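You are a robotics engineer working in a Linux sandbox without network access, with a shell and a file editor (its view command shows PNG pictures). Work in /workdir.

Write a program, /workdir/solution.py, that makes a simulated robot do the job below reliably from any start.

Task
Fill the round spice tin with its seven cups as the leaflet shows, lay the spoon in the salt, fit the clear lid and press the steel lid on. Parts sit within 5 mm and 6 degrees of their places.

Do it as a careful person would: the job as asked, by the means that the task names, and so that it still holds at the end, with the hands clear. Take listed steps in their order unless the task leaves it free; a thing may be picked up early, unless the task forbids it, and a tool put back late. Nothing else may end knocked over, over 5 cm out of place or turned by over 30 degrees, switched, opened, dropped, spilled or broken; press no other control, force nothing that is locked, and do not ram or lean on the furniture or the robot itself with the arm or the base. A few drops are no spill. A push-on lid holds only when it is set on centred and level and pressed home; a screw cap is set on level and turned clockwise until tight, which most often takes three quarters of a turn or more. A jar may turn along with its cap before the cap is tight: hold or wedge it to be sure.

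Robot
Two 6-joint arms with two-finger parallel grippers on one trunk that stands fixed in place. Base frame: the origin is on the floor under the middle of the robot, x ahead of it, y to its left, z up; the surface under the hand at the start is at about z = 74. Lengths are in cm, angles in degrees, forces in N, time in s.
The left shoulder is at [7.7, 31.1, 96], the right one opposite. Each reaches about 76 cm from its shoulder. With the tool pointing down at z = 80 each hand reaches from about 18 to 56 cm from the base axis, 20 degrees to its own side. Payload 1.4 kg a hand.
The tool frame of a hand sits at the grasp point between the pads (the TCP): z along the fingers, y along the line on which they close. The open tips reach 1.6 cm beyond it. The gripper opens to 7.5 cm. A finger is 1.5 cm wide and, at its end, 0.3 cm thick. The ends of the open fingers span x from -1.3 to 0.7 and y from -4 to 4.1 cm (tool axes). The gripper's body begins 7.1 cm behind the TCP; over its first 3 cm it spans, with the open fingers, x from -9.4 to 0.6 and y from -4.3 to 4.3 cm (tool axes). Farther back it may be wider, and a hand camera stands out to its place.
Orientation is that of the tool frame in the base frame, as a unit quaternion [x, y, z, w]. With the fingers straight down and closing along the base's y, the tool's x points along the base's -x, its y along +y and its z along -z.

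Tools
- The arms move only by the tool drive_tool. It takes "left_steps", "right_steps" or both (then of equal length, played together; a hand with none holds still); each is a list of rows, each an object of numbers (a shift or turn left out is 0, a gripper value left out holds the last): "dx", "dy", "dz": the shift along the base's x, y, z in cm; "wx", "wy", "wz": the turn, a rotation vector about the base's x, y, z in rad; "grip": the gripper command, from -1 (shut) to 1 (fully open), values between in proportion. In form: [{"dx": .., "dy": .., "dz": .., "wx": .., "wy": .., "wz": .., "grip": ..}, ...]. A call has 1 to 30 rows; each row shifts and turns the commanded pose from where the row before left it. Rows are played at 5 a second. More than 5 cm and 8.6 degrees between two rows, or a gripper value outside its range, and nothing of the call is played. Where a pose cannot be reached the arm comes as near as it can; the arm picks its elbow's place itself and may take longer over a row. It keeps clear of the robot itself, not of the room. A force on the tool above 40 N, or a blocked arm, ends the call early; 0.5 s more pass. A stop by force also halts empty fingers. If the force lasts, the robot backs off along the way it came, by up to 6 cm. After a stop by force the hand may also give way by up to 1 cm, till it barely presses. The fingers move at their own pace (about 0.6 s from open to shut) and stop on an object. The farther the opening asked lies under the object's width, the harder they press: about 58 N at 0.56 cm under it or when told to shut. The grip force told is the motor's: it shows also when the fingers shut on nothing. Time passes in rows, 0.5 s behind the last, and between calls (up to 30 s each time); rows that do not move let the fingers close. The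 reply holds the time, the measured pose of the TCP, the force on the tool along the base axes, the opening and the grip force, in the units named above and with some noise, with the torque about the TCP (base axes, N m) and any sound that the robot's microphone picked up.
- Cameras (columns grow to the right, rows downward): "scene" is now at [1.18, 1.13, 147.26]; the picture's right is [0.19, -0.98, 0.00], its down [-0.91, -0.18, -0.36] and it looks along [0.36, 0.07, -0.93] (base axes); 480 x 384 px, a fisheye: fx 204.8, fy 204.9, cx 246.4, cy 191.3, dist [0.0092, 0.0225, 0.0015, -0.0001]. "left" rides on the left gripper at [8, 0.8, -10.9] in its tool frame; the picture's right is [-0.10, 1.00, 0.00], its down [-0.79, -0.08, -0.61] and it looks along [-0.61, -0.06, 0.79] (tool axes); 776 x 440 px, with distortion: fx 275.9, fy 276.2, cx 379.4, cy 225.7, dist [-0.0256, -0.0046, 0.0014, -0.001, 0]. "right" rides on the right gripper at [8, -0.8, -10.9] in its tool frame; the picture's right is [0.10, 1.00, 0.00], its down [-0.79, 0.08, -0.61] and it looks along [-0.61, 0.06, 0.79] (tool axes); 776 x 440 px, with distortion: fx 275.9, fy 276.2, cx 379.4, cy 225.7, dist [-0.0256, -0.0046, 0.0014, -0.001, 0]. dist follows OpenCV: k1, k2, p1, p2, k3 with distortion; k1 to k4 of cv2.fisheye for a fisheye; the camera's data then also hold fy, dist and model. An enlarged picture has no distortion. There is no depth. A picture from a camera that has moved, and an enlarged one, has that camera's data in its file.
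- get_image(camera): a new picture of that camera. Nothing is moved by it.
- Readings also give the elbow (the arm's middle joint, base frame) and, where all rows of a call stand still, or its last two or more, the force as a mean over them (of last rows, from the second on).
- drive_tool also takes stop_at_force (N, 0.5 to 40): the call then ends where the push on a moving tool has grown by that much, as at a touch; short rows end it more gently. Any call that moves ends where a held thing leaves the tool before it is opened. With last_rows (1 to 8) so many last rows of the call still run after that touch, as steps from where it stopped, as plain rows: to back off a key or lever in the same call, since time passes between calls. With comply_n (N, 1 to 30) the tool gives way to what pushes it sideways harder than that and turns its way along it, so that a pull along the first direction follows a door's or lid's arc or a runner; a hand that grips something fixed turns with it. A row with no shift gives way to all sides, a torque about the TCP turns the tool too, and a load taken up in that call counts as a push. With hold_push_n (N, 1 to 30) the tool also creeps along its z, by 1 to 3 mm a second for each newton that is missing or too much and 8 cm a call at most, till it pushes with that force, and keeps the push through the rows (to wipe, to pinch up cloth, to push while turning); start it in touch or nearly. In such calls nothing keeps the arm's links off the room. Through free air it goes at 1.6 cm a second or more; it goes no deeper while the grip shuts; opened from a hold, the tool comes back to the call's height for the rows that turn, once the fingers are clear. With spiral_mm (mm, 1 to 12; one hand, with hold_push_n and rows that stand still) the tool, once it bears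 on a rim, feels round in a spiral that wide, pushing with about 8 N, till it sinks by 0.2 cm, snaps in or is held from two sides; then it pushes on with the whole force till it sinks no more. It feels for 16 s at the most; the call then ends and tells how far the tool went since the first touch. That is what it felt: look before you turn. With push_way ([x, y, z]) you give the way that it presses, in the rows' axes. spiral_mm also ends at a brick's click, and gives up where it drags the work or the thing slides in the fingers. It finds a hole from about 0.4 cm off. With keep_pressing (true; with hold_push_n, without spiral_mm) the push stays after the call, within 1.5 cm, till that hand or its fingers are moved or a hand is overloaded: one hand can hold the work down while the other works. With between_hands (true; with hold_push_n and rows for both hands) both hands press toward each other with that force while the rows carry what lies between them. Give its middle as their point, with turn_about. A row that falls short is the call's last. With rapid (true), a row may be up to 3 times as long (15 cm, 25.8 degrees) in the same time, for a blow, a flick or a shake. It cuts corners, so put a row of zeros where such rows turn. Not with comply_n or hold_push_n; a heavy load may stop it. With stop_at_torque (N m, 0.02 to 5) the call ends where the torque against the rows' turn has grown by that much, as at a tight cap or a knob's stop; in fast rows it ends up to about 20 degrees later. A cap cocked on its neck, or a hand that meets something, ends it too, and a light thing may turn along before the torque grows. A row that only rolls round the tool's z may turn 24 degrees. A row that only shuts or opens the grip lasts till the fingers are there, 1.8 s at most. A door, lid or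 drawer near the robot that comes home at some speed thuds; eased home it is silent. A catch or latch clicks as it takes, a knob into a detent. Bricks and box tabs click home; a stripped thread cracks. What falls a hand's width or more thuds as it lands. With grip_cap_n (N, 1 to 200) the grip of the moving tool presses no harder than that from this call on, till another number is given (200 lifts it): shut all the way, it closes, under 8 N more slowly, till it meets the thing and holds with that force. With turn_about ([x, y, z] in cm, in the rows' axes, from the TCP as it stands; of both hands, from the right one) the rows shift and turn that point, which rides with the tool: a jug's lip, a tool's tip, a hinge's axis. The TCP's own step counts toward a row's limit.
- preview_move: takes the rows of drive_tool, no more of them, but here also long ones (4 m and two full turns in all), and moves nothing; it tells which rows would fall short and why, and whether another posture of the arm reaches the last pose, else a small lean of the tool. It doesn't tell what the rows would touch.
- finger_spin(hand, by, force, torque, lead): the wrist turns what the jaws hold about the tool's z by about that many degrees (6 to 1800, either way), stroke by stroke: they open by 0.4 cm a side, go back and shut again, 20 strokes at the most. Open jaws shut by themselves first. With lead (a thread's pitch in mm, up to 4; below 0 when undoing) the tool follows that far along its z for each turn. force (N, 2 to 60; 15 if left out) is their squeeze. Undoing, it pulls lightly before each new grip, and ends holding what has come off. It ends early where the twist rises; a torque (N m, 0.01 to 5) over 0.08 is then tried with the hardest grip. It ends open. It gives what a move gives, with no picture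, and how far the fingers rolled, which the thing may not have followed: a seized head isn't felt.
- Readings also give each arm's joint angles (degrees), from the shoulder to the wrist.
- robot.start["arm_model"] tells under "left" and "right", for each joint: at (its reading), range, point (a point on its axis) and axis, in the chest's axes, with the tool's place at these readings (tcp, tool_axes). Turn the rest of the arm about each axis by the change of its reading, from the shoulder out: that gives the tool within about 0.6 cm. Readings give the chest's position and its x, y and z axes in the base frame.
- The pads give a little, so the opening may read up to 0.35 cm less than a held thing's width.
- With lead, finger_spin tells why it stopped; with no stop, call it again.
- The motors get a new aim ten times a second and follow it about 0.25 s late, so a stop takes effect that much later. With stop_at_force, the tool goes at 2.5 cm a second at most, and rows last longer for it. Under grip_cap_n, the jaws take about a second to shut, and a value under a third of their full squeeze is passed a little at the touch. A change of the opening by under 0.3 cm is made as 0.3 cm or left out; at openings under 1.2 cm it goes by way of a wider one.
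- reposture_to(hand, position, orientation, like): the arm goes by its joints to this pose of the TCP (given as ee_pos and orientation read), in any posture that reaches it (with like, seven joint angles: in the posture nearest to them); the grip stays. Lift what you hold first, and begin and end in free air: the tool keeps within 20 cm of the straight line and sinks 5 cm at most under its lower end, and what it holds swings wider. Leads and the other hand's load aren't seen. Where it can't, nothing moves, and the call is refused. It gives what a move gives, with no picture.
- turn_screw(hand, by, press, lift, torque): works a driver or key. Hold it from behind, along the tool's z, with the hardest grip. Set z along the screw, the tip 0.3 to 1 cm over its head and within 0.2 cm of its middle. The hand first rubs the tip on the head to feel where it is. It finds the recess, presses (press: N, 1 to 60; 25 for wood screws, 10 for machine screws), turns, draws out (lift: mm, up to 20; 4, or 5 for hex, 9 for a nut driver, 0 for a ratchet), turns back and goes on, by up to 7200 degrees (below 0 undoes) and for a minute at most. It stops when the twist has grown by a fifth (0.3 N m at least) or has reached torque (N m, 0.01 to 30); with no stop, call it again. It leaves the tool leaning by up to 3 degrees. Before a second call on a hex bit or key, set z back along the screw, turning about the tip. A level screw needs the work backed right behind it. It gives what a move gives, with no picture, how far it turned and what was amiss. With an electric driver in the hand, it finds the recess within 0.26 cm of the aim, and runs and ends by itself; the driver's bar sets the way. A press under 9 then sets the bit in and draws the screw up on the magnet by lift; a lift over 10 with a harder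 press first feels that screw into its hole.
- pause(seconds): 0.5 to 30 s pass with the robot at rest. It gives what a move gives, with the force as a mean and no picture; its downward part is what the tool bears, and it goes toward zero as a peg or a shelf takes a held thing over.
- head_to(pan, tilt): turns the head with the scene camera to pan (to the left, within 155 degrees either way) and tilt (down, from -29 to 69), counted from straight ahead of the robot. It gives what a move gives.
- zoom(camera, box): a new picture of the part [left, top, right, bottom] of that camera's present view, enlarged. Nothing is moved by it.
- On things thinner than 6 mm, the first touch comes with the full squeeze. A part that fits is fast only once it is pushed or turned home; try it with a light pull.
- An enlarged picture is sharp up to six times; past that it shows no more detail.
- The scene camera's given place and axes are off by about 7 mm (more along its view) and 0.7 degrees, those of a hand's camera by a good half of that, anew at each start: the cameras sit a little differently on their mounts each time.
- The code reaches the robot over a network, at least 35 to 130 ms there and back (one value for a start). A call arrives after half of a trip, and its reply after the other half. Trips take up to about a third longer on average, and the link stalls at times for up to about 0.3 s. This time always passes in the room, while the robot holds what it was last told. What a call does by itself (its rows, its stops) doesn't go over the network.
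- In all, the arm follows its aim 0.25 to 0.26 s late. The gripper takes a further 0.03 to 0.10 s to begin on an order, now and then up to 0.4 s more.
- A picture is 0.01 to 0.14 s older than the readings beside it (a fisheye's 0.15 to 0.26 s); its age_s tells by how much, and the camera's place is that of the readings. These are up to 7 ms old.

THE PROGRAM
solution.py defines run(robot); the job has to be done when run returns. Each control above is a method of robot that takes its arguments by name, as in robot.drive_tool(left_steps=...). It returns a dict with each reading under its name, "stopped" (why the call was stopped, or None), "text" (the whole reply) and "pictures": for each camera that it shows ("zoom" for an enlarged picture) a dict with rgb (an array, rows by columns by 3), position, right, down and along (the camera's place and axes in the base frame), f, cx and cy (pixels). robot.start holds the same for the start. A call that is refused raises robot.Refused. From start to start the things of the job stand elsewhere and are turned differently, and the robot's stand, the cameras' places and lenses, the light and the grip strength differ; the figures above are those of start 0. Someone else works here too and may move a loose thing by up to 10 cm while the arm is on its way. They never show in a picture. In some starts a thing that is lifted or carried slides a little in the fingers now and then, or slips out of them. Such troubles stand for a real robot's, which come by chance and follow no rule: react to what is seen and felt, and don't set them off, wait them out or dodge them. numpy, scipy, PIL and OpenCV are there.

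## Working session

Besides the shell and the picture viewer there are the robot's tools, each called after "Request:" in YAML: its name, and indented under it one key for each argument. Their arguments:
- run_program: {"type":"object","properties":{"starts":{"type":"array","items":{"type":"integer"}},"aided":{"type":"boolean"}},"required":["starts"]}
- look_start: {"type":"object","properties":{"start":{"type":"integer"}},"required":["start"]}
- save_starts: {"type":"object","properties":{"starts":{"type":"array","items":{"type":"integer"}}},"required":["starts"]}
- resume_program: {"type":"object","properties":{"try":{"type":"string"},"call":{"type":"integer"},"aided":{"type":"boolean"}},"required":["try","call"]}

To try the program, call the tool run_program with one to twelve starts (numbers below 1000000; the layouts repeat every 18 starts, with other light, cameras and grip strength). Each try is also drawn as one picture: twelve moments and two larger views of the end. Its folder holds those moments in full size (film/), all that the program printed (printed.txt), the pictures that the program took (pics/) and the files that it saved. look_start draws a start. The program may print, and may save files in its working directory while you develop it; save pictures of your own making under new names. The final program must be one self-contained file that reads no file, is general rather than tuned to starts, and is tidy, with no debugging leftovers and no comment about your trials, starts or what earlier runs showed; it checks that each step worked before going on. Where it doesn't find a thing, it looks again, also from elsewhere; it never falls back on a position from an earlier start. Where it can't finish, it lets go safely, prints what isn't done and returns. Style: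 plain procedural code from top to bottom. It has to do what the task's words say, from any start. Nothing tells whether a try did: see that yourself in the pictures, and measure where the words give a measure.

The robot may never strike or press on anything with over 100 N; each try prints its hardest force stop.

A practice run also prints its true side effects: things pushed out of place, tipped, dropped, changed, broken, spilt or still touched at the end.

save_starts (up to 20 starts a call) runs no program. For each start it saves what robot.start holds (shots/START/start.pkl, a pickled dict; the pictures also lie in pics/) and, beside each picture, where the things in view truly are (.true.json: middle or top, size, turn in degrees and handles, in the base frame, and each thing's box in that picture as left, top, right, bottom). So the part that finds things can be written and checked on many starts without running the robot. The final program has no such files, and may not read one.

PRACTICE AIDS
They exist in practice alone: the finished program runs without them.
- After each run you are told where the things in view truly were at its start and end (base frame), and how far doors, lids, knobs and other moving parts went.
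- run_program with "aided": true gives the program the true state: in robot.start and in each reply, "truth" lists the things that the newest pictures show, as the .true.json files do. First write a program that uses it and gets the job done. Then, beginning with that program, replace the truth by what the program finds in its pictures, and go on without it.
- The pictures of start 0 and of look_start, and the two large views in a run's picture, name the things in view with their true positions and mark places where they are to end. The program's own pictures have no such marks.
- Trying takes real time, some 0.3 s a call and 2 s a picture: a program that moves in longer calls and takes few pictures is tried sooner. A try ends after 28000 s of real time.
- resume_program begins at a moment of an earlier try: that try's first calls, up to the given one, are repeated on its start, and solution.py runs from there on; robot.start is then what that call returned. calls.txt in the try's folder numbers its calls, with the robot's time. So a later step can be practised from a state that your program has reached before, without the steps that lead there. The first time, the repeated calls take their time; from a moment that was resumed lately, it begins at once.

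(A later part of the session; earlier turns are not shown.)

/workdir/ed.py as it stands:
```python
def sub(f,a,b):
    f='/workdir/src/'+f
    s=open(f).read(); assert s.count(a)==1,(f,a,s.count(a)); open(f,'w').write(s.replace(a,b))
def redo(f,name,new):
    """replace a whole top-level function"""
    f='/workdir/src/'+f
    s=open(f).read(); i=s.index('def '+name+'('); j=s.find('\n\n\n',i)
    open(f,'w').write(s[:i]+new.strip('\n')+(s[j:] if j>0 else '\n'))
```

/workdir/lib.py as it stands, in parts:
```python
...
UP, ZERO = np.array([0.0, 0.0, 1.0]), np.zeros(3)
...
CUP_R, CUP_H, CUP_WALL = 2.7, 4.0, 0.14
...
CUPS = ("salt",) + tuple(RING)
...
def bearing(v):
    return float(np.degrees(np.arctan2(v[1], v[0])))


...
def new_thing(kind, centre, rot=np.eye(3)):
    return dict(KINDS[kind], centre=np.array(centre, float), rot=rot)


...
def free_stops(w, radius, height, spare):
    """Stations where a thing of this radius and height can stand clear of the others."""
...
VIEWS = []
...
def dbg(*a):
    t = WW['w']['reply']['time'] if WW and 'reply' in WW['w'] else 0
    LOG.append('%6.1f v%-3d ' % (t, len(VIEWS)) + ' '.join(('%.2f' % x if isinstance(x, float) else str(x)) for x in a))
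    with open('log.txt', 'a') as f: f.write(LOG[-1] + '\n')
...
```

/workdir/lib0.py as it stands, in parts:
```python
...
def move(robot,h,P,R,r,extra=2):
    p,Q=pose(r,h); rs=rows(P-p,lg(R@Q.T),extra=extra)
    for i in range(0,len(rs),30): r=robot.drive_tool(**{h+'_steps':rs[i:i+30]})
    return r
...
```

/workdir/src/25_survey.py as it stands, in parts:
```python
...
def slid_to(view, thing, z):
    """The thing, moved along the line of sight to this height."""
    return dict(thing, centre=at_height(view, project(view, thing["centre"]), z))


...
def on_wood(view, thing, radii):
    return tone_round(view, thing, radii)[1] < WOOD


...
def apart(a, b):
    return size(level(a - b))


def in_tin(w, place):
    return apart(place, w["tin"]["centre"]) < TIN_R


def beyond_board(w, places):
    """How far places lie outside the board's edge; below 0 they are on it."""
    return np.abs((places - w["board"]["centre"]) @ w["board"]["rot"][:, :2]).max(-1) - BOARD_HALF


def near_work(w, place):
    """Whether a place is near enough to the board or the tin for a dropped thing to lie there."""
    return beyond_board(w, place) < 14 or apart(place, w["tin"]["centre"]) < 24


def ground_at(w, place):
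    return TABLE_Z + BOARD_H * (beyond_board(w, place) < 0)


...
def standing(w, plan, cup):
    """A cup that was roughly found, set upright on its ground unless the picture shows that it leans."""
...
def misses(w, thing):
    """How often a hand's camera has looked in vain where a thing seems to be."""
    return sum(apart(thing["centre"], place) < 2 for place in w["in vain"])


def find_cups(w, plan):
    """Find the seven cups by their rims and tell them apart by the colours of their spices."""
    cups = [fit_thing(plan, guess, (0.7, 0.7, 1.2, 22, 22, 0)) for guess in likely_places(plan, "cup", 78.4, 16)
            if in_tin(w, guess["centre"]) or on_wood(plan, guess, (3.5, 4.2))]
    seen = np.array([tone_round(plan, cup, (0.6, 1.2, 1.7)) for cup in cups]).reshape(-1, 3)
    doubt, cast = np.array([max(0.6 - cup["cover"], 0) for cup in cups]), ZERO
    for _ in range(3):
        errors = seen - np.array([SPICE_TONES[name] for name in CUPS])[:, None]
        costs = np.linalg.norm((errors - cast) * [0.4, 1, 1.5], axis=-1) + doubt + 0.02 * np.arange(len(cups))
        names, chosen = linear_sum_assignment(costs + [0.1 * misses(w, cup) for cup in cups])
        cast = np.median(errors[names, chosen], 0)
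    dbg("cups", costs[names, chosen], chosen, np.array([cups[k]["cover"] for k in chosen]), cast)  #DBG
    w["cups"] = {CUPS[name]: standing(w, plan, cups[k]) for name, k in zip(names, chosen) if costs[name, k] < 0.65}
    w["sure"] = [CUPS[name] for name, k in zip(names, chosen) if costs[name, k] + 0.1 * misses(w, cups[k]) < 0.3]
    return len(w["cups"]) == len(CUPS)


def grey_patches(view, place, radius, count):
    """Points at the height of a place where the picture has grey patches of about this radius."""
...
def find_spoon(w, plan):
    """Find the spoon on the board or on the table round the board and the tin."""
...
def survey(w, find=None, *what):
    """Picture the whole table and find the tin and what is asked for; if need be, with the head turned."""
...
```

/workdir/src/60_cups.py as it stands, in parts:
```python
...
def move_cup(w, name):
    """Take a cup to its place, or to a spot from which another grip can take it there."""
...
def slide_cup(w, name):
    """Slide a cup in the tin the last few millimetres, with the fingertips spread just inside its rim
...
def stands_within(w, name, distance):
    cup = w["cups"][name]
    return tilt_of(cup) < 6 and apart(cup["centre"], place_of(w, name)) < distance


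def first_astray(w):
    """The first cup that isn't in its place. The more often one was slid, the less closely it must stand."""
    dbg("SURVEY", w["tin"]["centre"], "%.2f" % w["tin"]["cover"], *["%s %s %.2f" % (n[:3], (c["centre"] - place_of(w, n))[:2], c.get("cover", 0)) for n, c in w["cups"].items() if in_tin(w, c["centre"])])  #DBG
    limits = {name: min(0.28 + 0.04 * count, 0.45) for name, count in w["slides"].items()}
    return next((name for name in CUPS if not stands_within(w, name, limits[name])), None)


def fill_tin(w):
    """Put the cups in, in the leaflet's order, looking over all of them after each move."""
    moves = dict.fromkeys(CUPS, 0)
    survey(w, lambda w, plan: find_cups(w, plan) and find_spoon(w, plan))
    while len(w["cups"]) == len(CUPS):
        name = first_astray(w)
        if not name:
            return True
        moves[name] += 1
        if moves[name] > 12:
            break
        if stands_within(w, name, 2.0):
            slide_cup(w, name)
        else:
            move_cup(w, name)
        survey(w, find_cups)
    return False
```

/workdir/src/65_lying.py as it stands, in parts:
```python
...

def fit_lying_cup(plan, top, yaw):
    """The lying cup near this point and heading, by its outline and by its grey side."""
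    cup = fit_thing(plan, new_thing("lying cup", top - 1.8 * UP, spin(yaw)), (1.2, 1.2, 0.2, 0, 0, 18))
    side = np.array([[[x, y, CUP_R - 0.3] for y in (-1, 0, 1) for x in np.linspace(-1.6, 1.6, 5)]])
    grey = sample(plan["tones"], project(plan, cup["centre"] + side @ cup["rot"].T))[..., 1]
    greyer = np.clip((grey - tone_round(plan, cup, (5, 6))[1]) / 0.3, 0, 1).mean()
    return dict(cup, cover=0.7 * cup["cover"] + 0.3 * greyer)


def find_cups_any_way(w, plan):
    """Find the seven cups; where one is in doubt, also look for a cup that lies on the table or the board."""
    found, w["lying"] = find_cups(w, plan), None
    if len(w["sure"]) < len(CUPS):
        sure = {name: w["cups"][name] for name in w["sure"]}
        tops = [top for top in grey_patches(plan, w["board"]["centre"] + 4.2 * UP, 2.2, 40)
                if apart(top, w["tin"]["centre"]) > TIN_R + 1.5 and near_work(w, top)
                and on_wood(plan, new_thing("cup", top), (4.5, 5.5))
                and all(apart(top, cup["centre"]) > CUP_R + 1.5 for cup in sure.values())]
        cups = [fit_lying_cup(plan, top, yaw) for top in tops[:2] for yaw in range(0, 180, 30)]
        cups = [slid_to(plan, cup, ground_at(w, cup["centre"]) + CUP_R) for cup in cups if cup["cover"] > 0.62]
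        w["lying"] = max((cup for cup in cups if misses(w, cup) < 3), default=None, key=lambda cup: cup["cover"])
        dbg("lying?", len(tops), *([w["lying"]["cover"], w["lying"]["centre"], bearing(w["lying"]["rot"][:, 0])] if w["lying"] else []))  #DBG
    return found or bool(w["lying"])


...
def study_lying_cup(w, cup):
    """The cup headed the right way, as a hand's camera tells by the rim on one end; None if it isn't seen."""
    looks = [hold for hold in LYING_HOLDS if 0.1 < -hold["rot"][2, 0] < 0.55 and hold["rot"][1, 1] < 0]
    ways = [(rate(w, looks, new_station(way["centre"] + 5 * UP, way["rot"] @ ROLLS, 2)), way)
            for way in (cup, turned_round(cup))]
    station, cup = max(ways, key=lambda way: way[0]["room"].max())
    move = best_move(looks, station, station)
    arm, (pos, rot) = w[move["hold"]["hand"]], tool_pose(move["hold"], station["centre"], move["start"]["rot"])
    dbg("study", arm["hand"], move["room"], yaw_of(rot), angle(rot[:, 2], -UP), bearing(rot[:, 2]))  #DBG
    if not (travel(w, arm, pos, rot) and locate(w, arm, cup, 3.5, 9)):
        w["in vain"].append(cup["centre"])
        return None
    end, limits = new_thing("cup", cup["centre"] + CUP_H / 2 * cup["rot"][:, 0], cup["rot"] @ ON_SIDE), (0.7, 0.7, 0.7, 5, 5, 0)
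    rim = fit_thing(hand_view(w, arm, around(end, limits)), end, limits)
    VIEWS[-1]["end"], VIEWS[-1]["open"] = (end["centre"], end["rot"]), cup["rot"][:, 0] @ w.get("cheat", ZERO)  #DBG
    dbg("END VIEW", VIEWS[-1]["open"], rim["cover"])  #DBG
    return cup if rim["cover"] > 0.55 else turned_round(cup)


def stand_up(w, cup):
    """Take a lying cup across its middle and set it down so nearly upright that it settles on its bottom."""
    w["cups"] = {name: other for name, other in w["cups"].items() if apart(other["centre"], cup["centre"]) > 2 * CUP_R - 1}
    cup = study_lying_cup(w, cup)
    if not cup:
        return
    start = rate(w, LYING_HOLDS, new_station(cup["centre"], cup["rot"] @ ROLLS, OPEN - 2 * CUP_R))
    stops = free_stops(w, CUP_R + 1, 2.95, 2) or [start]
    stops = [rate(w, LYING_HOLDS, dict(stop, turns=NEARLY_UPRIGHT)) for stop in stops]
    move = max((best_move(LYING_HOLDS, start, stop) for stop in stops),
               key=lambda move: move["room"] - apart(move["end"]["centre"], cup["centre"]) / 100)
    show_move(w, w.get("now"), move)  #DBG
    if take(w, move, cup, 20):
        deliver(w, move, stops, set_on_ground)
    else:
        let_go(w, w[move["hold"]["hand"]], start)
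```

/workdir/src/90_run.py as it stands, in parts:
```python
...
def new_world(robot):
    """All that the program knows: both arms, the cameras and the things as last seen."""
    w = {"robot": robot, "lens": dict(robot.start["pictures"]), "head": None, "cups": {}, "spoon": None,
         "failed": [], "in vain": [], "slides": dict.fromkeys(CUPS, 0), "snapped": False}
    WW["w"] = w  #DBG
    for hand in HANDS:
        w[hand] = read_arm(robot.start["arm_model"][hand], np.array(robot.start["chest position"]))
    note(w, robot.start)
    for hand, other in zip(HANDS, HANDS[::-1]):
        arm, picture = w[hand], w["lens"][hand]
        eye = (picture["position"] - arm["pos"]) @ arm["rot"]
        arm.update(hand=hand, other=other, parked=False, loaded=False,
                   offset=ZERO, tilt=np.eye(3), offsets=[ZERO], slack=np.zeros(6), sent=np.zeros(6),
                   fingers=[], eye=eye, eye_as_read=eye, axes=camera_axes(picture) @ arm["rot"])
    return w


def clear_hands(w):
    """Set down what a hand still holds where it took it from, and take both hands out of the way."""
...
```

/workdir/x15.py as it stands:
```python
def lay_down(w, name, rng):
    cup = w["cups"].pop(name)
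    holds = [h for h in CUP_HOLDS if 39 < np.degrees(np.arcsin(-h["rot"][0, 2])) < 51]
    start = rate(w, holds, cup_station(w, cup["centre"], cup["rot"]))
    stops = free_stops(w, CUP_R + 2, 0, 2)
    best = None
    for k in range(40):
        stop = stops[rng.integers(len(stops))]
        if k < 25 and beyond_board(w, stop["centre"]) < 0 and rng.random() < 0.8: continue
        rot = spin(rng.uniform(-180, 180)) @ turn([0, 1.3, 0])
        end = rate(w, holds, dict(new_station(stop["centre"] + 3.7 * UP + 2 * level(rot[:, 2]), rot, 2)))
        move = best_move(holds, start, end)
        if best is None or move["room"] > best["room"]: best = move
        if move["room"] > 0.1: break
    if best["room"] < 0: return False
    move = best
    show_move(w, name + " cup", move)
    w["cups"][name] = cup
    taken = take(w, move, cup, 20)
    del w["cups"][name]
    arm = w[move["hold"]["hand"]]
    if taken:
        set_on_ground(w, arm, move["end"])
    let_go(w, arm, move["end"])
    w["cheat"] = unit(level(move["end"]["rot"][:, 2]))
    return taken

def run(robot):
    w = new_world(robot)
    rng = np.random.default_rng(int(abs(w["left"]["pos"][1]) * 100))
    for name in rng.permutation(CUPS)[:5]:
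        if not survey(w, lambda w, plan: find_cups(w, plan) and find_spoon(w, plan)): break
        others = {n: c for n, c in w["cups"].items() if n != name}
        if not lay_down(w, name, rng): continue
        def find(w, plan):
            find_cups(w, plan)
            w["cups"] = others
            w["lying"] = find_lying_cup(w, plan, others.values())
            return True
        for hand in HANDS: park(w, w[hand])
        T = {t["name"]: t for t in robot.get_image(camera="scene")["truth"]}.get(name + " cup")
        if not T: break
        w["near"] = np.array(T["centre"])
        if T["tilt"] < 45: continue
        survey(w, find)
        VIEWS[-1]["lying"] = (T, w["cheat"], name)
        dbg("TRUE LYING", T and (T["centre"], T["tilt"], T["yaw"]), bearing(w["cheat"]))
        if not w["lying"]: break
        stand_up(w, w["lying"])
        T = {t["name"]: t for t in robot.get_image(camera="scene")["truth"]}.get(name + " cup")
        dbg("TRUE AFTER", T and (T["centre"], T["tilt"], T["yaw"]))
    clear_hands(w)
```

```bash
cd /workdir && python3 - <<'EOF'
from ed import *
sub('25_survey.py','''    w["cups"] = {CUPS[name]: standing(w, plan, cups[k]) for name, k in zip(names, chosen) if costs[name, k] < 0.65}
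    w["sure"] = [CUPS[name] for name, k in zip(names, chosen) if costs[name, k] + 0.1 * misses(w, cups[k]) < 0.3]
''','''    w["cups"] = {CUPS[name]: dict(standing(w, plan, cups[k]), sure=costs[name, k] + doubt[k] < 0.35)
                 for name, k in zip(names, chosen) if costs[name, k] < 0.65}
''')
redo('65_lying.py','find_cups_any_way','''def find_cups_any_way(w, plan):
    """Find the seven cups; where one is in doubt, also look for a cup that lies on the table or the board."""
    found = find_cups(w, plan)
    sure = [cup for cup in w["cups"].values() if cup["sure"]]
    if len(sure) < len(CUPS):
        tops = [top for top in grey_patches(plan, w["board"]["centre"] + 4.2 * UP, 2.2, 40)
                if near_work(w, top) and not in_tin(w, top) and on_wood(plan, new_thing("cup", top), (4.5, 5.5))
                and all(apart(top, cup["centre"]) > CUP_R + 1.5 for cup in sure)]
        cups = [fit_lying_cup(w, plan, top, yaw) for top in tops[:2] for yaw in range(0, 180, 30)]
        w["lying"] = max((cup for cup in cups if cup["cover"] > 0.62 and misses(w, cup) < 3),
                         default=None, key=lambda cup: cup["cover"])
        dbg("lying?", len(tops), *([w["lying"]["cover"], w["lying"]["centre"], bearing(w["lying"]["rot"][:, 0])] if w["lying"] else []))  #DBG
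    return found or bool(w["lying"])
''')
sub('65_lying.py','def fit_lying_cup(plan, top, yaw):','def fit_lying_cup(w, plan, top, yaw):')
sub('65_lying.py','    return dict(cup, cover=0.7 * cup["cover"] + 0.3 * greyer)','    return dict(slid_to(plan, cup, ground_at(w, cup["centre"]) + CUP_R), cover=0.7 * cup["cover"] + 0.3 * greyer)')
sub('65_lying.py','''        w["in vain"].append(cup["centre"])
        return None''','''        return None''')
sub('65_lying.py','''def stand_up(w, cup):
    """Take a lying cup across its middle and set it down so nearly upright that it settles on its bottom."""
    w["cups"] = {name: other for name, other in w["cups"].items() if apart(other["centre"], cup["centre"]) > 2 * CUP_R - 1}
''','''def stand_up(w):
    """Take the lying cup across its middle and set it down so nearly upright that it settles on its bottom."""
    cup, w["lying"] = w["lying"], None
    w["cups"] = {name: other for name, other in w["cups"].items() if other["sure"]}
    w["in vain"].append(cup["centre"])
''')
sub('90_run.py','''"cups": {}, "spoon": None,
         "failed": [],''','''"cups": {}, "lying": None,
         "spoon": None, "failed": [],''')
redo('60_cups.py','fill_tin','''def fill_tin(w):
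    """Put the cups in, in the leaflet's order, looking over all of them after each move."""
    moves = dict.fromkeys(CUPS + ("lying",), 0)
    survey(w, lambda w, plan: find_cups(w, plan) and find_spoon(w, plan))
    while w["lying"] or len(w["cups"]) == len(CUPS):
        name = "lying" if w["lying"] else first_astray(w)
        if not name:
            return True
        moves[name] += 1
        if moves[name] > 12:
            break
        if w["lying"]:
            stand_up(w)
        elif stands_within(w, name, 2.0):
            slide_cup(w, name)
        else:
            move_cup(w, name)
        survey(w, find_cups_any_way)
    return False
''')
s=open('x15.py').read()
i=s.index('def run(robot)')
s=s[:i]+'''def run(robot):
    w = new_world(robot)
    rng = np.random.default_rng(int(abs(w["left"]["pos"][1]) * 100))
    if not survey(w, lambda w, plan: find_cups(w, plan) and find_spoon(w, plan)): return
    for name in rng.permutation(CUPS)[:5]:
        if len(w["cups"]) < 7: break
        if not lay_down(w, name, rng):
            survey(w, find_cups_any_way); continue
        for k in range(4):
            survey(w, find_cups_any_way)
            T = {t["name"]: t for t in robot.get_image(camera="scene")["truth"]}.get(name + " cup")
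            if T and T["tilt"] > 45: VIEWS[-1]["lying"] = (T, w["cheat"], name)
            dbg("TRUE", name, T and (T["centre"], T["tilt"], T["yaw"]), bearing(w["cheat"]))
            if not w["lying"]: break
            stand_up(w)
        if not T or T["tilt"] > 45: break
    clear_hands(w)
'''
s=s.replace('''        if k < 25 and beyond_board(w, stop["centre"]) < 0 and rng.random() < 0.8: continue
''','''        if k < 30 and beyond_board(w, stop["centre"]) < 0 and rng.random() < 0.9: continue
''').replace('free_stops(w, CUP_R + 2, 0, 2)','free_stops(w, CUP_R + 0.5, 0, 2)')
open('x15.py','w').write(s)
EOF
python3 build.py x15.py; python3 -c "import solution"
```

```text
(no output)
```

Request:
run_program:
  starts: [1,4,8,10,13,16]
  aided: true

```text
start 1: the program ran to its end; ended at 243 s after 171 calls; force stops 0; side effects: none; picture: runs/079_start1/film.png
truly, at the start (base frame, cm): round spice tin middle [49.1, -12.8, 77.4], turned -84.0 degrees; salt cup middle [34.3, 18.3, 76.5], turned -48.0 degrees; turmeric cup middle [47.7, 31.9, 76.5], turned 2.0 degrees; chilli cup middle [66.3, 16.6, 76.4], turned -93.0 degrees; fennel cup middle [59.0, 7.5, 76.8], turned -90.0 degrees; mustard cup middle [57.6, 28.3, 76.8], turned -30.0 degrees; coriander cup middle [50.7, 19.7, 76.8], turned 88.0 degrees; cumin cup middle [59.0, 16.5, 76.8], turned -90.0 degrees; little spice spoon middle [40.2, 5.7, 75.2], turned -105.0 degrees; clear inner lid middle [47.0, -58.9, 75.5], turned -140.0 degrees; spice tin lid middle [53.8, -33.9, 76.1], turned -179.0 degrees; square beech board middle [50.0, 16.5, 74.4], turned -90.0 degrees; grey drying mat middle [52.9, -44.2, 74.2], turned -92.0 degrees
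truly, at the end (base frame, cm): round spice tin middle [49.1, -12.8, 77.4], turned -84.0 degrees; salt cup middle [41.2, 23.0, 77.4], turned 133.0 degrees; turmeric cup middle [47.7, 31.9, 76.5], turned 2.0 degrees; chilli cup middle [49.4, 7.0, 76.8], turned -148.0 degrees; fennel cup middle [59.0, 7.5, 76.8], turned -90.0 degrees; mustard cup middle [57.6, 28.3, 76.8], turned -30.0 degrees; coriander cup middle [50.7, 19.7, 76.8], turned 88.0 degrees; cumin cup middle [59.0, 16.5, 76.8], turned -90.0 degrees; little spice spoon middle [40.2, 5.7, 75.2], turned -105.0 degrees; clear inner lid middle [47.0, -58.9, 75.5], turned -140.0 degrees; spice tin lid middle [53.8, -33.9, 76.1], turned -179.0 degrees; grey drying mat middle [52.9, -44.2, 74.2], turned -92.0 degrees

start 4: the program ran to its end; ended at 720 s after 478 calls; force stops 0; side effects: none; picture: runs/079_start4/film.png
truly, at the start (base frame, cm): round spice tin middle [43.5, -7.0, 77.4], turned -90.0 degrees; salt cup middle [25.2, 21.7, 76.6], turned 74.0 degrees; turmeric cup middle [49.9, 37.2, 76.5], turned -21.0 degrees; chilli cup middle [56.2, 28.6, 76.4], turned -114.0 degrees; fennel cup middle [49.0, 12.5, 76.8], turned -90.0 degrees; mustard cup middle [30.2, 32.1, 76.8], turned -147.0 degrees; coriander cup middle [38.8, 21.2, 76.8], turned 44.0 degrees; cumin cup middle [57.4, 14.9, 76.0], turned -79.0 degrees; little spice spoon middle [30.2, 6.4, 75.0], turned -117.0 degrees; clear inner lid middle [30.8, -51.6, 75.5], turned 17.0 degrees; spice tin lid middle [44.8, -28.9, 76.1], turned 94.0 degrees; grey drying mat middle [40.7, -37.8, 74.2], turned -86.0 degrees; square beech board middle [40.0, 21.5, 74.4], turned -90.0 degrees
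truly, at the end (base frame, cm): round spice tin middle [43.5, -7.0, 77.4], turned -90.0 degrees; salt cup middle [31.7, 16.9, 76.8], turned 50.0 degrees; turmeric cup middle [28.1, -1.5, 76.0], turned -159.0 degrees; chilli cup middle [56.2, 28.6, 76.4], turned -114.0 degrees; fennel cup middle [49.1, 21.0, 76.8], turned -4.0 degrees; mustard cup middle [39.9, 12.3, 76.8], turned -178.0 degrees; coriander cup middle [38.8, 21.2, 76.8], turned 45.0 degrees; cumin cup middle [57.4, 14.9, 76.0], turned -79.0 degrees; little spice spoon middle [30.2, 6.1, 74.9], turned -123.0 degrees; clear inner lid middle [30.8, -51.6, 75.5], turned 17.0 degrees; spice tin lid middle [44.8, -28.9, 76.1], turned 94.0 degrees; grey drying mat middle [40.7, -37.8, 74.2], turned -86.0 degrees

start 8: the program ran to its end; ended at 710 s after 510 calls; force stops 0; side effects: none; picture: runs/079_start8/film.png
truly, at the start (base frame, cm): round spice tin middle [42.0, -10.3, 77.4], turned -91.0 degrees; salt cup middle [40.0, 12.5, 76.8], turned -90.0 degrees; turmeric cup middle [28.5, 21.2, 76.8], turned 93.0 degrees; chilli cup middle [58.6, 21.7, 76.0], turned -122.0 degrees; fennel cup middle [49.0, 12.5, 76.8], turned -90.0 degrees; mustard cup middle [37.6, 22.9, 76.8], turned 61.0 degrees; coriander cup middle [46.5, 30.6, 76.8], turned -142.0 degrees; cumin cup middle [49.0, 21.5, 76.8], turned -90.0 degrees; little spice spoon middle [30.2, 11.2, 75.2], turned -76.0 degrees; clear inner lid middle [30.6, -53.3, 75.5], turned 88.0 degrees; spice tin lid middle [45.9, -32.3, 76.1], turned 92.0 degrees; square beech board middle [40.0, 21.5, 74.4], turned -90.0 degrees; grey drying mat middle [41.4, -40.9, 74.2], turned -88.0 degrees; spice tin leaflet middle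 [74.0, -9.1, 87.3], turned -99.0 degrees
truly, at the end (base frame, cm): round spice tin middle [42.0, -10.3, 77.4], turned -91.0 degrees; salt cup middle [26.2, 3.1, 76.0], turned 61.0 degrees; turmeric cup middle [28.5, 21.2, 76.8], turned 93.0 degrees; chilli cup middle [37.3, 11.3, 76.8], turned -119.0 degrees; fennel cup middle [48.1, 12.4, 76.8], turned -84.0 degrees; mustard cup middle [43.9, 24.9, 76.8], turned 79.0 degrees; coriander cup middle [35.6, 31.7, 76.8], turned 156.0 degrees; cumin cup middle [27.4, -10.0, 76.0], turned -155.0 degrees; little spice spoon middle [30.0, 11.1, 75.2], turned -76.0 degrees; clear inner lid middle [30.6, -53.3, 75.5], turned 88.0 degrees; spice tin lid middle [45.9, -32.3, 76.1], turned 92.0 degrees; grey drying mat middle [41.4, -40.9, 74.2], turned -88.0 degrees

start 10: the program ran to its end; ended at 555 s after 399 calls; force stops 0; side effects: none; picture: runs/079_start10/film.png
truly, at the start (base frame, cm): round spice tin middle [35.4, -14.4, 77.4], turned -83.0 degrees; salt cup middle [32.6, 1.7, 76.6], turned -6.0 degrees; turmeric cup middle [23.1, 15.4, 76.8], turned 154.0 degrees; chilli cup middle [44.0, 25.5, 76.8], turned -90.0 degrees; fennel cup middle [44.0, 7.5, 76.8], turned -90.0 degrees; mustard cup middle [25.4, 29.8, 76.8], turned -132.0 degrees; coriander cup middle [34.1, 23.0, 76.8], turned 93.0 degrees; cumin cup middle [44.0, 16.5, 76.8], turned -90.0 degrees; little spice spoon middle [20.1, 3.9, 75.0], turned 152.0 degrees; clear inner lid middle [28.6, -58.4, 75.5], turned 85.0 degrees; spice tin lid middle [41.6, -40.2, 76.1], turned 82.0 degrees; grey drying mat middle [35.7, -48.0, 74.2], turned -98.0 degrees; spice tin leaflet middle [69.3, -15.4, 87.3], turned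 -96.0 degrees; square beech board middle [35.0, 16.5, 74.4], turned -90.0 degrees
truly, at the end (base frame, cm): round spice tin middle [35.5, -14.4, 77.4], turned -83.0 degrees; salt cup middle [32.7, 1.5, 76.6], turned -7.0 degrees; turmeric cup middle [33.4, 11.4, 76.8], turned -59.0 degrees; chilli cup middle [39.6, 28.0, 76.8], turned -164.0 degrees; fennel cup middle [44.0, 7.5, 76.8], turned -90.0 degrees; mustard cup middle [25.5, 20.6, 76.8], turned -109.0 degrees; coriander cup middle [41.3, 16.2, 76.8], turned 94.0 degrees; cumin cup middle [22.0, -9.9, 76.0], turned 108.0 degrees; little spice spoon middle [20.0, 3.9, 75.0], turned 151.0 degrees; clear inner lid middle [28.6, -58.4, 75.5], turned 85.0 degrees; spice tin lid middle [41.6, -40.2, 76.1], turned 82.0 degrees; grey drying mat middle [35.7, -48.0, 74.2], turned -98.0 degrees
A move was cut short: stopped in row 16 (right hand): the held thing left the tool; the commanded pose is now the measured one

start 13: the program ran to its end; ended at 608 s after 425 calls; force stops 0; side effects: none; picture: runs/079_start13/film.png
truly, at the start (base frame, cm): round spice tin middle [53.5, -12.0, 77.4], turned -90.0 degrees; salt cup middle [57.2, 10.1, 76.8], turned -67.0 degrees; turmeric cup middle [45.0, 15.7, 76.8], turned -110.0 degrees; chilli cup middle [58.7, 21.1, 76.8], turned 94.0 degrees; fennel cup middle [66.6, 14.2, 76.3], turned -4.0 degrees; mustard cup middle [38.7, 24.7, 76.8], turned 64.0 degrees; coriander cup middle [49.5, 32.6, 76.4], turned 10.0 degrees; cumin cup middle [69.8, 24.5, 76.0], turned -133.0 degrees; little spice spoon middle [41.0, 2.3, 74.8], turned 41.0 degrees; clear inner lid middle [41.5, -59.7, 75.5], turned -74.0 degrees; spice tin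 lid middle [54.0, -32.4, 76.1], turned -91.0 degrees; square beech board middle [50.0, 16.5, 74.4], turned -90.0 degrees
truly, at the end (base frame, cm): round spice tin middle [53.5, -12.0, 77.4], turned -90.0 degrees; salt cup middle [58.6, 9.4, 76.8], turned -67.0 degrees; turmeric cup middle [41.1, 10.9, 76.8], turned -29.0 degrees; chilli cup middle [54.8, 24.8, 76.8], turned 136.0 degrees; fennel cup middle [38.4, -10.4, 76.0], turned 39.0 degrees; mustard cup middle [40.2, 25.3, 76.8], turned -69.0 degrees; coriander cup middle [49.5, 32.6, 76.4], turned 10.0 degrees; cumin cup middle [69.8, 24.5, 76.0], turned -133.0 degrees; little spice spoon middle [41.6, 2.3, 74.8], turned 40.0 degrees; clear inner lid middle [41.5, -59.7, 75.5], turned -74.0 degrees; spice tin lid middle [54.0, -32.4, 76.1], turned -91.0 degrees

start 16: the program ran to its end; ended at 566 s after 411 calls; force stops 0; side effects: none; picture: runs/079_start16/film.png
truly, at the start (base frame, cm): round spice tin middle [43.5, -2.0, 77.4], turned -90.0 degrees; salt cup middle [40.0, 17.5, 76.8], turned -90.0 degrees; turmeric cup middle [31.0, 26.5, 76.8], turned -90.0 degrees; chilli cup middle [58.2, 33.4, 76.0], turned -98.0 degrees; fennel cup middle [49.0, 17.5, 76.8], turned -90.0 degrees; mustard cup middle [52.0, 42.1, 76.5], turned 122.0 degrees; coriander cup middle [41.5, 25.6, 76.8], turned 87.0 degrees; cumin cup middle [56.7, 24.4, 76.0], turned -158.0 degrees; little spice spoon middle [34.1, 14.2, 75.2], turned 76.0 degrees; clear inner lid middle [34.2, -47.6, 75.5], turned 66.0 degrees; spice tin lid middle [44.5, -24.3, 76.1], turned 88.0 degrees; square beech board middle [40.0, 26.5, 74.4], turned -90.0 degrees; grey drying mat middle [39.4,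 -32.6, 74.2], turned -92.0 degrees
truly, at the end (base frame, cm): round spice tin middle [43.5, -2.0, 77.4], turned -90.0 degrees; salt cup middle [40.0, 17.5, 76.8], turned -90.0 degrees; turmeric cup middle [31.0, 26.5, 76.8], turned -90.0 degrees; chilli cup middle [44.8, 36.4, 76.8], turned -175.0 degrees; fennel cup middle [29.1, 5.1, 76.0], turned 71.0 degrees; mustard cup middle [52.0, 42.1, 76.5], turned 123.0 degrees; coriander cup middle [44.3, 26.3, 76.8], turned 41.0 degrees; cumin cup middle [30.2, 35.4, 76.8], turned -101.0 degrees; little spice spoon middle [34.1, 14.2, 75.2], turned 76.0 degrees; clear inner lid middle [34.2, -47.6, 75.5], turned 66.0 degrees; spice tin lid middle [44.5, -24.3, 76.1], turned 88.0 degrees; grey drying mat middle [39.4, -32.6, 74.2], turned -92.0 degrees; square beech board middle [40.0, 26.5, 74.4], turned -90.0 degrees
```

```bash
cd /workdir && for d in runs/079_start*; do echo == $d; grep -E "====.*w 5.3|lying\?|TRUE|END VIEW|NOT SEEN|STOPPED|HELD UP|FALLBACK|FAILED" $d/log.txt | sed -e 's/ \+/ /g' -e 's/w 5.3 \[[^]]*\]//' -e 's/middle//' | cut -c1-120; done
```

```text
== runs/079_start1
 96.5 v7 lying? 9 0.810817 [42.52 23.85 77.5 ] 113.10
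 96.5 v7 TRUE chilli ([42.2, 24.4, 77.4], 87, -159.0) -69.68
 108.4 v9 END VIEW -1.00 0.49
 108.4 v9 ==== chilli cup left pitch -15 yaw 0  room 0.60 [42.52 23.85 77.5 ] -67 -> [50.34 6.72 77.75] -30 STOP
 170.5 v19 TRUE chilli ([49.4, 7.0, 76.8], 0, -148.0) -69.68
 238.9 v25 TRUE salt ([41.2, 23.0, 77.4], 89, 133.0) 43.33
== runs/079_start10
 86.6 v8 lying? 4 0.7983222 [35.18 13.14 77.5 ] 66.63
 86.6 v8 TRUE turmeric ([34.1, 11.4, 77.5], 87, 156.0) -112.27
 100.0 v10 END VIEW -1.00 0.43
 100.0 v10 ==== turmeric cup left pitch -15 yaw 0  room 0.60 [35.18 13.14 77.5 ] -113 -> [36.06 13.64 77.75] 20 STOP
 111.9 v14 NOT SEEN 0.44 [-0.1 -0. 0.12] 15.75
 166.5 v22 TRUE turmeric ([33.3, 11.3, 76.8], 0, -59.0) -112.27
 212.7 v27 STOPPED stopped in row 16 (right hand): the held thing left the tool; the commanded pose is now the measured 
 230.3 v28 TRUE cumin ([22.0, -9.9, 76.0], 0, 108.0) -79.39
 247.6 v31 NOT SEEN 0.15 [-0.26 -0.34 -0.5 ] 6.98
 247.6 v32 NOT SEEN 0.29 [ 2.34 -1.33 1.01] 7.27
 326.0 v39 lying? 4 0.7757641 [41.41 30.53 77.5 ] 97.86
 326.0 v39 TRUE chilli ([40.5, 28.4, 77.5], 87, 8.0) 98.17
 337.1 v41 END VIEW 1.00 1.00
 337.1 v41 ==== chilli cup left pitch 20 yaw -180  room 0.60 [41.41 30.53 77.5 ] 98 -> [40.69 27.92 77.75] -90 STOP
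 393.1 v47 TRUE chilli ([39.6, 28.0, 76.8], 0, -164.0) 98.17
 457.1 v54 lying? 5 0.8203961 [26.41 22.15 77.5 ] 146.96
 457.1 v54 TRUE mustard ([25.5, 20.4, 77.5], 87, 71.0) -34.94
 470.6 v56 END VIEW -1.00 0.49
 470.6 v56 ==== mustard cup right pitch -15 yaw 0  room 0.59 [26.41 22.15 77.5 ] -33 -> [26.47 23.13 77.75] 100 STOP
 551.8 v63 TRUE mustard ([25.5, 20.6, 76.8], 0, -109.0) -34.94
== runs/079_start13
 107.4 v7 lying? 8 0.87197775 [37.04 -6.09 76.7 ] 22.72
 107.4 v7 TRUE fennel ([37.2, -5.3, 76.7], 87, -77.0) -159.58
 122.2 v9 END VIEW 1.00 0.99
 122.2 v9 ==== fennel cup left pitch 25 yaw -180  room 0.60 [37.04 -6.09 76.7 ] -157 -> [ 36.78 -11.23 76.95] 20 STOP
 161.3 v16 FALLBACK
 192.8 v17 TRUE fennel ([38.4, -10.4, 76.0], 0, 39.0) -159.58
 261.1 v26 lying? 9 0.68397534 [38.73 25.02 77.5 ] 100.21
 261.1 v26 TRUE mustard ([39.2, 25.5, 77.4], 89, -170.0) 102.26
 272.9 v28 END VIEW 1.00 0.96
 272.9 v28 ==== mustard cup left pitch 20 yaw -180  room 0.60 [38.73 25.02 77.5 ] 100 -> [39.84 25.34 77.75] -80 STOP
 327.8 v34 TRUE mustard ([40.2, 25.3, 76.8], 0, -69.0) 102.26
 391.7 v39 lying? 10 0.8608455 [59.82 23.33 77.5 ] 59.32
 391.7 v39 TRUE chilli ([60.4, 23.9, 77.4], 89, -32.0) -124.78
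 404.6 v41 END VIEW 1.00 0.93
 404.6 v41 ==== chilli cup left pitch 35 yaw -180  room 0.60 [59.82 23.33 77.5 ] -121 -> [54.23 25.38 77.75] 70 STOP
 468.8 v46 TRUE chilli ([54.8, 24.8, 76.8], 0, 136.0) -124.78
 533.0 v52 lying? 7 0.7876282 [41.9 11.53 77.5 ] 61.24
 533.0 v52 TRUE turmeric ([42.1, 12.0, 77.5], 87, -28.0) 64.23
 546.7 v54 END VIEW 1.00 0.96
 546.7 v54 ==== turmeric cup left pitch 20 yaw -180  room 0.49 [41.9 11.53 77.5 ] 61 -> [40.05 11.09 77.75] 50 STOP
 604.4 v60 TRUE turmeric ([41.1, 10.9, 76.8], 0, -29.0) 64.23
== runs/079_start16
 87.5 v7 lying? 9 0.8769695 [36.6 37.01 77.5 ] 31.08
 87.5 v7 TRUE cumin ([36.9, 36.0, 77.4], 89, 124.0) 29.88
 97.6 v9 END VIEW -1.00 0.39
 97.6 v9 ==== cumin cup left pitch -15 yaw 0  room 0.60 [36.6 37.01 77.5 ] 31 -> [29.92 36.74 77.75] 80 STOP
 152.7 v17 TRUE cumin ([30.2, 35.4, 76.8], 0, -101.0) 29.88
 222.6 v23 lying? 7 0.80306584 [26.05 -2.48 76.7 ] 97.17
 222.6 v23 TRUE fennel ([27.0, -2.9, 76.7], 87, 7.0) 97.31
 238.3 v25 END VIEW 1.00 0.99
 238.3 v25 ==== fennel cup left pitch 25 yaw -180  room 0.60 [26.05 -2.48 76.7 ] 97 -> [26.37 4.25 76.95] -120 STOP
 302.5 v32 TRUE fennel ([29.1, 5.1, 76.0], 0, 71.0) 97.31
 370.3 v40 lying? 8 0.72484505 [49.07 32.89 77.5 ] 109.65
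 370.3 v40 TRUE chilli ([49.5, 32.1, 77.5], 87, 17.0) 107.73
 381.6 v42 END VIEW 1.00 0.97
 381.6 v42 ==== chilli cup left pitch 20 yaw -180  room 0.60 [49.07 32.89 77.5 ] 110 -> [44.14 36.7 77.75] -70 STOP
 439.7 v48 TRUE chilli ([44.8, 36.4, 76.8], 0, -175.0) 107.73
 497.5 v53 lying? 7 0.8046579 [48.63 28.4 77.5 ] 73.71
 497.5 v53 TRUE coriander ([48.9, 27.6, 77.4], 89, 160.0) 71.94
 508.8 v55 END VIEW -1.00 0.44
 508.8 v55 ==== coriander cup left pitch -10 yaw 0  room 0.32 [48.63 28.4 77.5 ] 74 -> [44.14 27.2 77.75] 30 STOP
 520.7 v58 NOT SEEN 0.42 [-0.28 -0.1 0.34] 14.13
 561.8 v62 TRUE coriander ([44.3, 26.3, 76.8], 0, 41.0) 71.94
== runs/079_start4
 87.3 v6 lying? 4 0.6926115 [48.84 14.97 77.5 ] 71.77
 87.3 v6 TRUE fennel ([49.4, 13.9, 77.5], 87, -17.0) 68.24
 99.5 v8 END VIEW 1.00 0.98
 99.5 v8 ==== fennel cup left pitch 20 yaw -180  room 0.60 [48.84 14.97 77.5 ] 72 -> [48.57 22.57 77.75] 70 STOP
 154.3 v15 TRUE fennel ([49.1, 21.0, 76.8], 0, -4.0) 68.24
 217.6 v22 lying? 4 0.8267392 [26.79 -0.64 76.7 ] 70.42
 217.6 v22 TRUE mustard ([27.6, -1.2, 76.7], 87, 162.0) 66.77
 233.0 v24 END VIEW 1.00 1.00
 233.0 v24 ==== mustard cup left pitch 20 yaw -180  room 0.60 [26.79 -0.64 76.7 ] 70 -> [39.1 13.03 77.75] 40 STOP
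 286.1 v30 TRUE mustard ([39.2, 11.7, 76.8], 0, -178.0) 66.77
 348.9 v36 lying? 4 0.77388036 [26.99 -4.41 76.7 ] 64.34
 348.9 v36 TRUE turmeric ([27.6, -5.2, 76.7], 87, -20.0) 62.58
 363.9 v38 END VIEW 1.00 0.99
 363.9 v38 ==== turmeric cup left pitch 30 yaw -180  room 0.58 [26.99 -4.41 76.7 ] 64 -> [26.14 -0.49 76.95] -130 STOP
 430.6 v43 TRUE turmeric ([28.1, -1.5, 76.0], 0, -159.0) 62.58
 549.6 v53 lying? 4 0.80117273 [26.3 -8.71 76.7 ] 9.52
 549.6 v53 TRUE salt ([27.5, -9.7, 76.7], 87, -174.0) -81.72
 564.2 v55 END VIEW 0.02 0.36
 564.2 v55 ==== salt cup left pitch 15 yaw -180  room -0.21 [26.3 -8.71 76.7 ] 10 -> [29.57 17.76 77.75] 80 STOP
 596.2 v57 NOT SEEN 0.31 [-0.38 0.19 0.52] 12.26
 596.2 v58 NOT SEEN 0.34 [-0.17 0.26 0.77] 12.41
 617.8 v59 lying? 4 0.78127646 [26.85 -9.23 76.7 ] 96.82
 617.8 v59 TRUE salt ([27.5, -9.7, 76.7], 87, -174.0) -81.72
 632.7 v61 END VIEW -1.00 0.45
 632.7 v61 ==== salt cup right pitch 35 yaw -180  room 0.26 [26.85 -9.23 76.7 ] -83 -> [29.58 17.76 77.75] 130 STOP
 716.8 v68 TRUE salt ([31.7, 16.9, 76.8], 0, 50.0) -81.72
== runs/079_start8
 96.8 v7 lying? 7 0.9166627 [24.73 -3.39 76.7 ] 86.23
 96.8 v7 TRUE salt ([25.9, -3.4, 76.6], 89, -7.0) 82.70
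 111.7 v9 END VIEW 1.00 0.95
 111.7 v9 ==== salt cup left pitch 25 yaw -180  room 0.60 [24.73 -3.39 76.7 ] 86 -> [25.6 2.53 76.95] -140 STOP
 167.2 v15 TRUE salt ([26.2, 3.1, 76.0], 0, 61.0) 82.70
 226.8 v21 lying? 7 0.81458503 [29.91 32.49 77.5 ] 57.16
 226.8 v21 TRUE chilli ([31.1, 32.1, 77.5], 87, -36.0) 55.78
 237.3 v23 END VIEW -1.00 0.38
 237.3 v23 ==== chilli cup left pitch -15 yaw 0  room 0.60 [29.91 32.49 77.5 ] 57 -> [38.8 11.97 77.75] 0 STOP
 294.2 v32 TRUE chilli ([37.2, 11.3, 76.8], 0, -119.0) 55.78
 353.1 v38 lying? 7 0.8263594 [28.94 31.74 77.5 ] 82.32
 353.1 v38 TRUE coriander ([30.3, 31.5, 77.5], 87, -11.0) 82.11
 363.3 v40 END VIEW -1.00 0.40
 363.3 v40 ==== coriander cup left pitch -15 yaw 0  room 0.60 [28.94 31.74 77.5 ] 82 -> [33.91 30.92 77.75] -60 STOP
 424.7 v47 TRUE coriander ([35.5, 31.7, 76.8], 0, 156.0) 82.11
 484.9 v52 lying? 6 0.67667687 [48.8 32.09 77.5 ] 115.63
 484.9 v52 TRUE cumin ([50.2, 32.0, 77.5], 86, 29.0) 117.90
 495.8 v54 END VIEW 1.00 0.97
 495.8 v54 ==== cumin cup left pitch -25 yaw 0  room 0.41 [48.8 32.09 77.5 ] 116 -> [25.63 -9.51 76.95] -70 STOP
 566.8 v61 TRUE cumin ([27.4, -10.0, 76.0], 0, -155.0) 117.90
 631.5 v66 lying? 6 0.77625567 [47.45 19.94 77.5 ] 79.12
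 631.5 v66 TRUE mustard ([48.6, 19.9, 77.4], 89, -11.0) -96.85
 643.6 v68 END VIEW -1.00 0.47
 643.6 v68 ==== mustard cup left pitch -15 yaw 0  room 0.60 [47.45 19.94 77.5 ] -101 -> [43.48 26.24 77.75] 40 STOP
 707.2 v76 TRUE mustard ([43.9, 24.9, 76.8], 0, 79.0) -96.85
```

```bash
cd /workdir && for d in runs/079_start*; do grep -B3 "END VIEW" $d/log.txt | grep -E "fix" | sed -e 's/.*cover//' | tr '\n' ' '; echo; done; grep -B14 -A8 FALLBACK runs/079_start13/log.txt | cut -c1-170; tail -12 runs/079_start1/log.txt | cut -c1-170; grep -n " 238.9 s" runs/079_start1/calls.txt | head -3
```

```text
 0.79 
 0.69  0.70  0.75 
 0.68  0.76  0.89  0.80 
 0.71  0.72  0.80  0.71 
 0.75  0.66  0.86  0.48  0.69 
 0.73  0.73  0.78  0.73  0.79 
 141.2 v15    creep [ 0.03 -0.04  0.01] [-1.2  1.5  0.9]
 142.2 v15    creep [0.08 0.   0.09] [-1.8  2.3  1.1]
 145.2 v15  gap 0 5.21 16.00 [0.4, -0.7, -0.3]
 145.2 v15     truth [37.22 -6.16 78.6 ] 89 -76.00 tin [53.5, -12.0, 77.4]
 146.4 v15    creep [ 0.1  -0.02  0.17] [ 1.4 -1.8 -1. ]
 147.4 v15    creep [ 0.   -0.02 -0.07] [-1.  -0.3 -0.9]
 148.3 v15    creep [ 0.06  0.03 -0.08] [-0.7  1.6 -1.2]
 149.5 v15    creep [-0.03  0.01 -0.08] [ 0.8  0.7 -1.3]
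 150.7 v15    creep [ 0.03  0.   -0.01] [ 0.5 -0.6 -1.3]
 151.9 v15    creep [-0.03 -0.02 -0.12] [ 0.4 -1.5 -1.3]
 151.9 v15     truth [37.32 -6.06 83.1 ] 89 -75.00 tin [53.5, -12.0, 77.4]
 151.9 v16     held [ 0.3  -0.03 -0.06] [-0.    2.38 -1.6 ] cover 0.72 5.21
 161.3 v16  ground [-6.47  9.52  6.59] time: 161.3|left_ee_pos: [30.02, -1.84, 84.45]|left_orientation: [0.65, 0.75, 0.097, -0.074]|left_ft_force: [0.2, 0.2, 0.7]|left_me
 161.3 v16     truth [31.52 -1.56 86.3 ] 50 121.00 tin [53.5, -12.0, 77.4]
 161.3 v16  FALLBACK
 169.9 v16  ground [ 0.02  0.01 -1.02] time: 169.9|left_ee_pos: [36.51, -11.35, 76.84]|left_orientation: [0.914, 0.173, 0.365, -0.049]|left_ft_force: [-1.6, 3.5, 3.7]|lef
 169.9 v16     truth [ 38.22 -11.06  78.7 ] 21 42.00 tin [53.5, -12.0, 77.4]
 171.7 v16  gap 7.26 7.21 0.20 [0.3, 0.6, 3.8]
 171.7 v16     truth [ 38.52 -11.06  78.  ] 0 39.00 tin [53.5, -12.0, 77.4]
 172.7 v16    creep [ 0.01 -0.03  0.43] [ 1.2 -2.6 -0.5]
 173.7 v16    creep [ 0.14 -0.22  0.38] [-0.1  0.1 -0.6]
 174.6 v16    creep [-0.19 -0.15 -0.07] [-0.4  3.2 -1.9]
 175.8 v16    creep [0.02 0.02 0.03] [ 0.2 -1.4 -0.3]
 223.4 v24     truth [41.39 22.92 79.4 ] 89 132.00 tin [49.1, -12.8, 77.4]
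 224.3 v24    creep [ 0.   -0.03  0.41] [ 1.7 -0.1 -2.1]
 225.3 v24    creep [0.27 0.09 0.43] [-0.5  0.6 -0.7]
 226.3 v24    creep [-0.04  0.05 -0.16] [ 1.  -0.1  0. ]
 227.4 v24    creep [-0.15 -0.05 -0.15] [ 0.3 -0.3 -0.7]
 228.6 v24    creep [ 0.04  0.06 -0.03] [0.2 0.6 0.1]
 229.8 v24    creep [-0.06 -0.02 -0.04] [ 1.2  0.3 -1.3]
 229.8 v24     truth [41.29 23.02 79.4 ] 89 133.00 tin [49.1, -12.8, 77.4]
 238.9 v24  gap 7.50 7.42 0.10 [1.0, 0.9, 0.0]
 238.9 v25  cups [0.3  0.08 0.06 0.25 0.04 0.14 0.04] [6 3 0 4 2 5 1] [0.63 0.91 0.64 0.85 0.73 0.91 0.69] [0.01 0.03 0.02]
 238.9 v25  TRUE salt ([41.2, 23.0, 77.4], 89, 133.0) 43.33
 238.9 v25  END mem 338 cpu 30.81
162:162 238.9 s drive_tool
```

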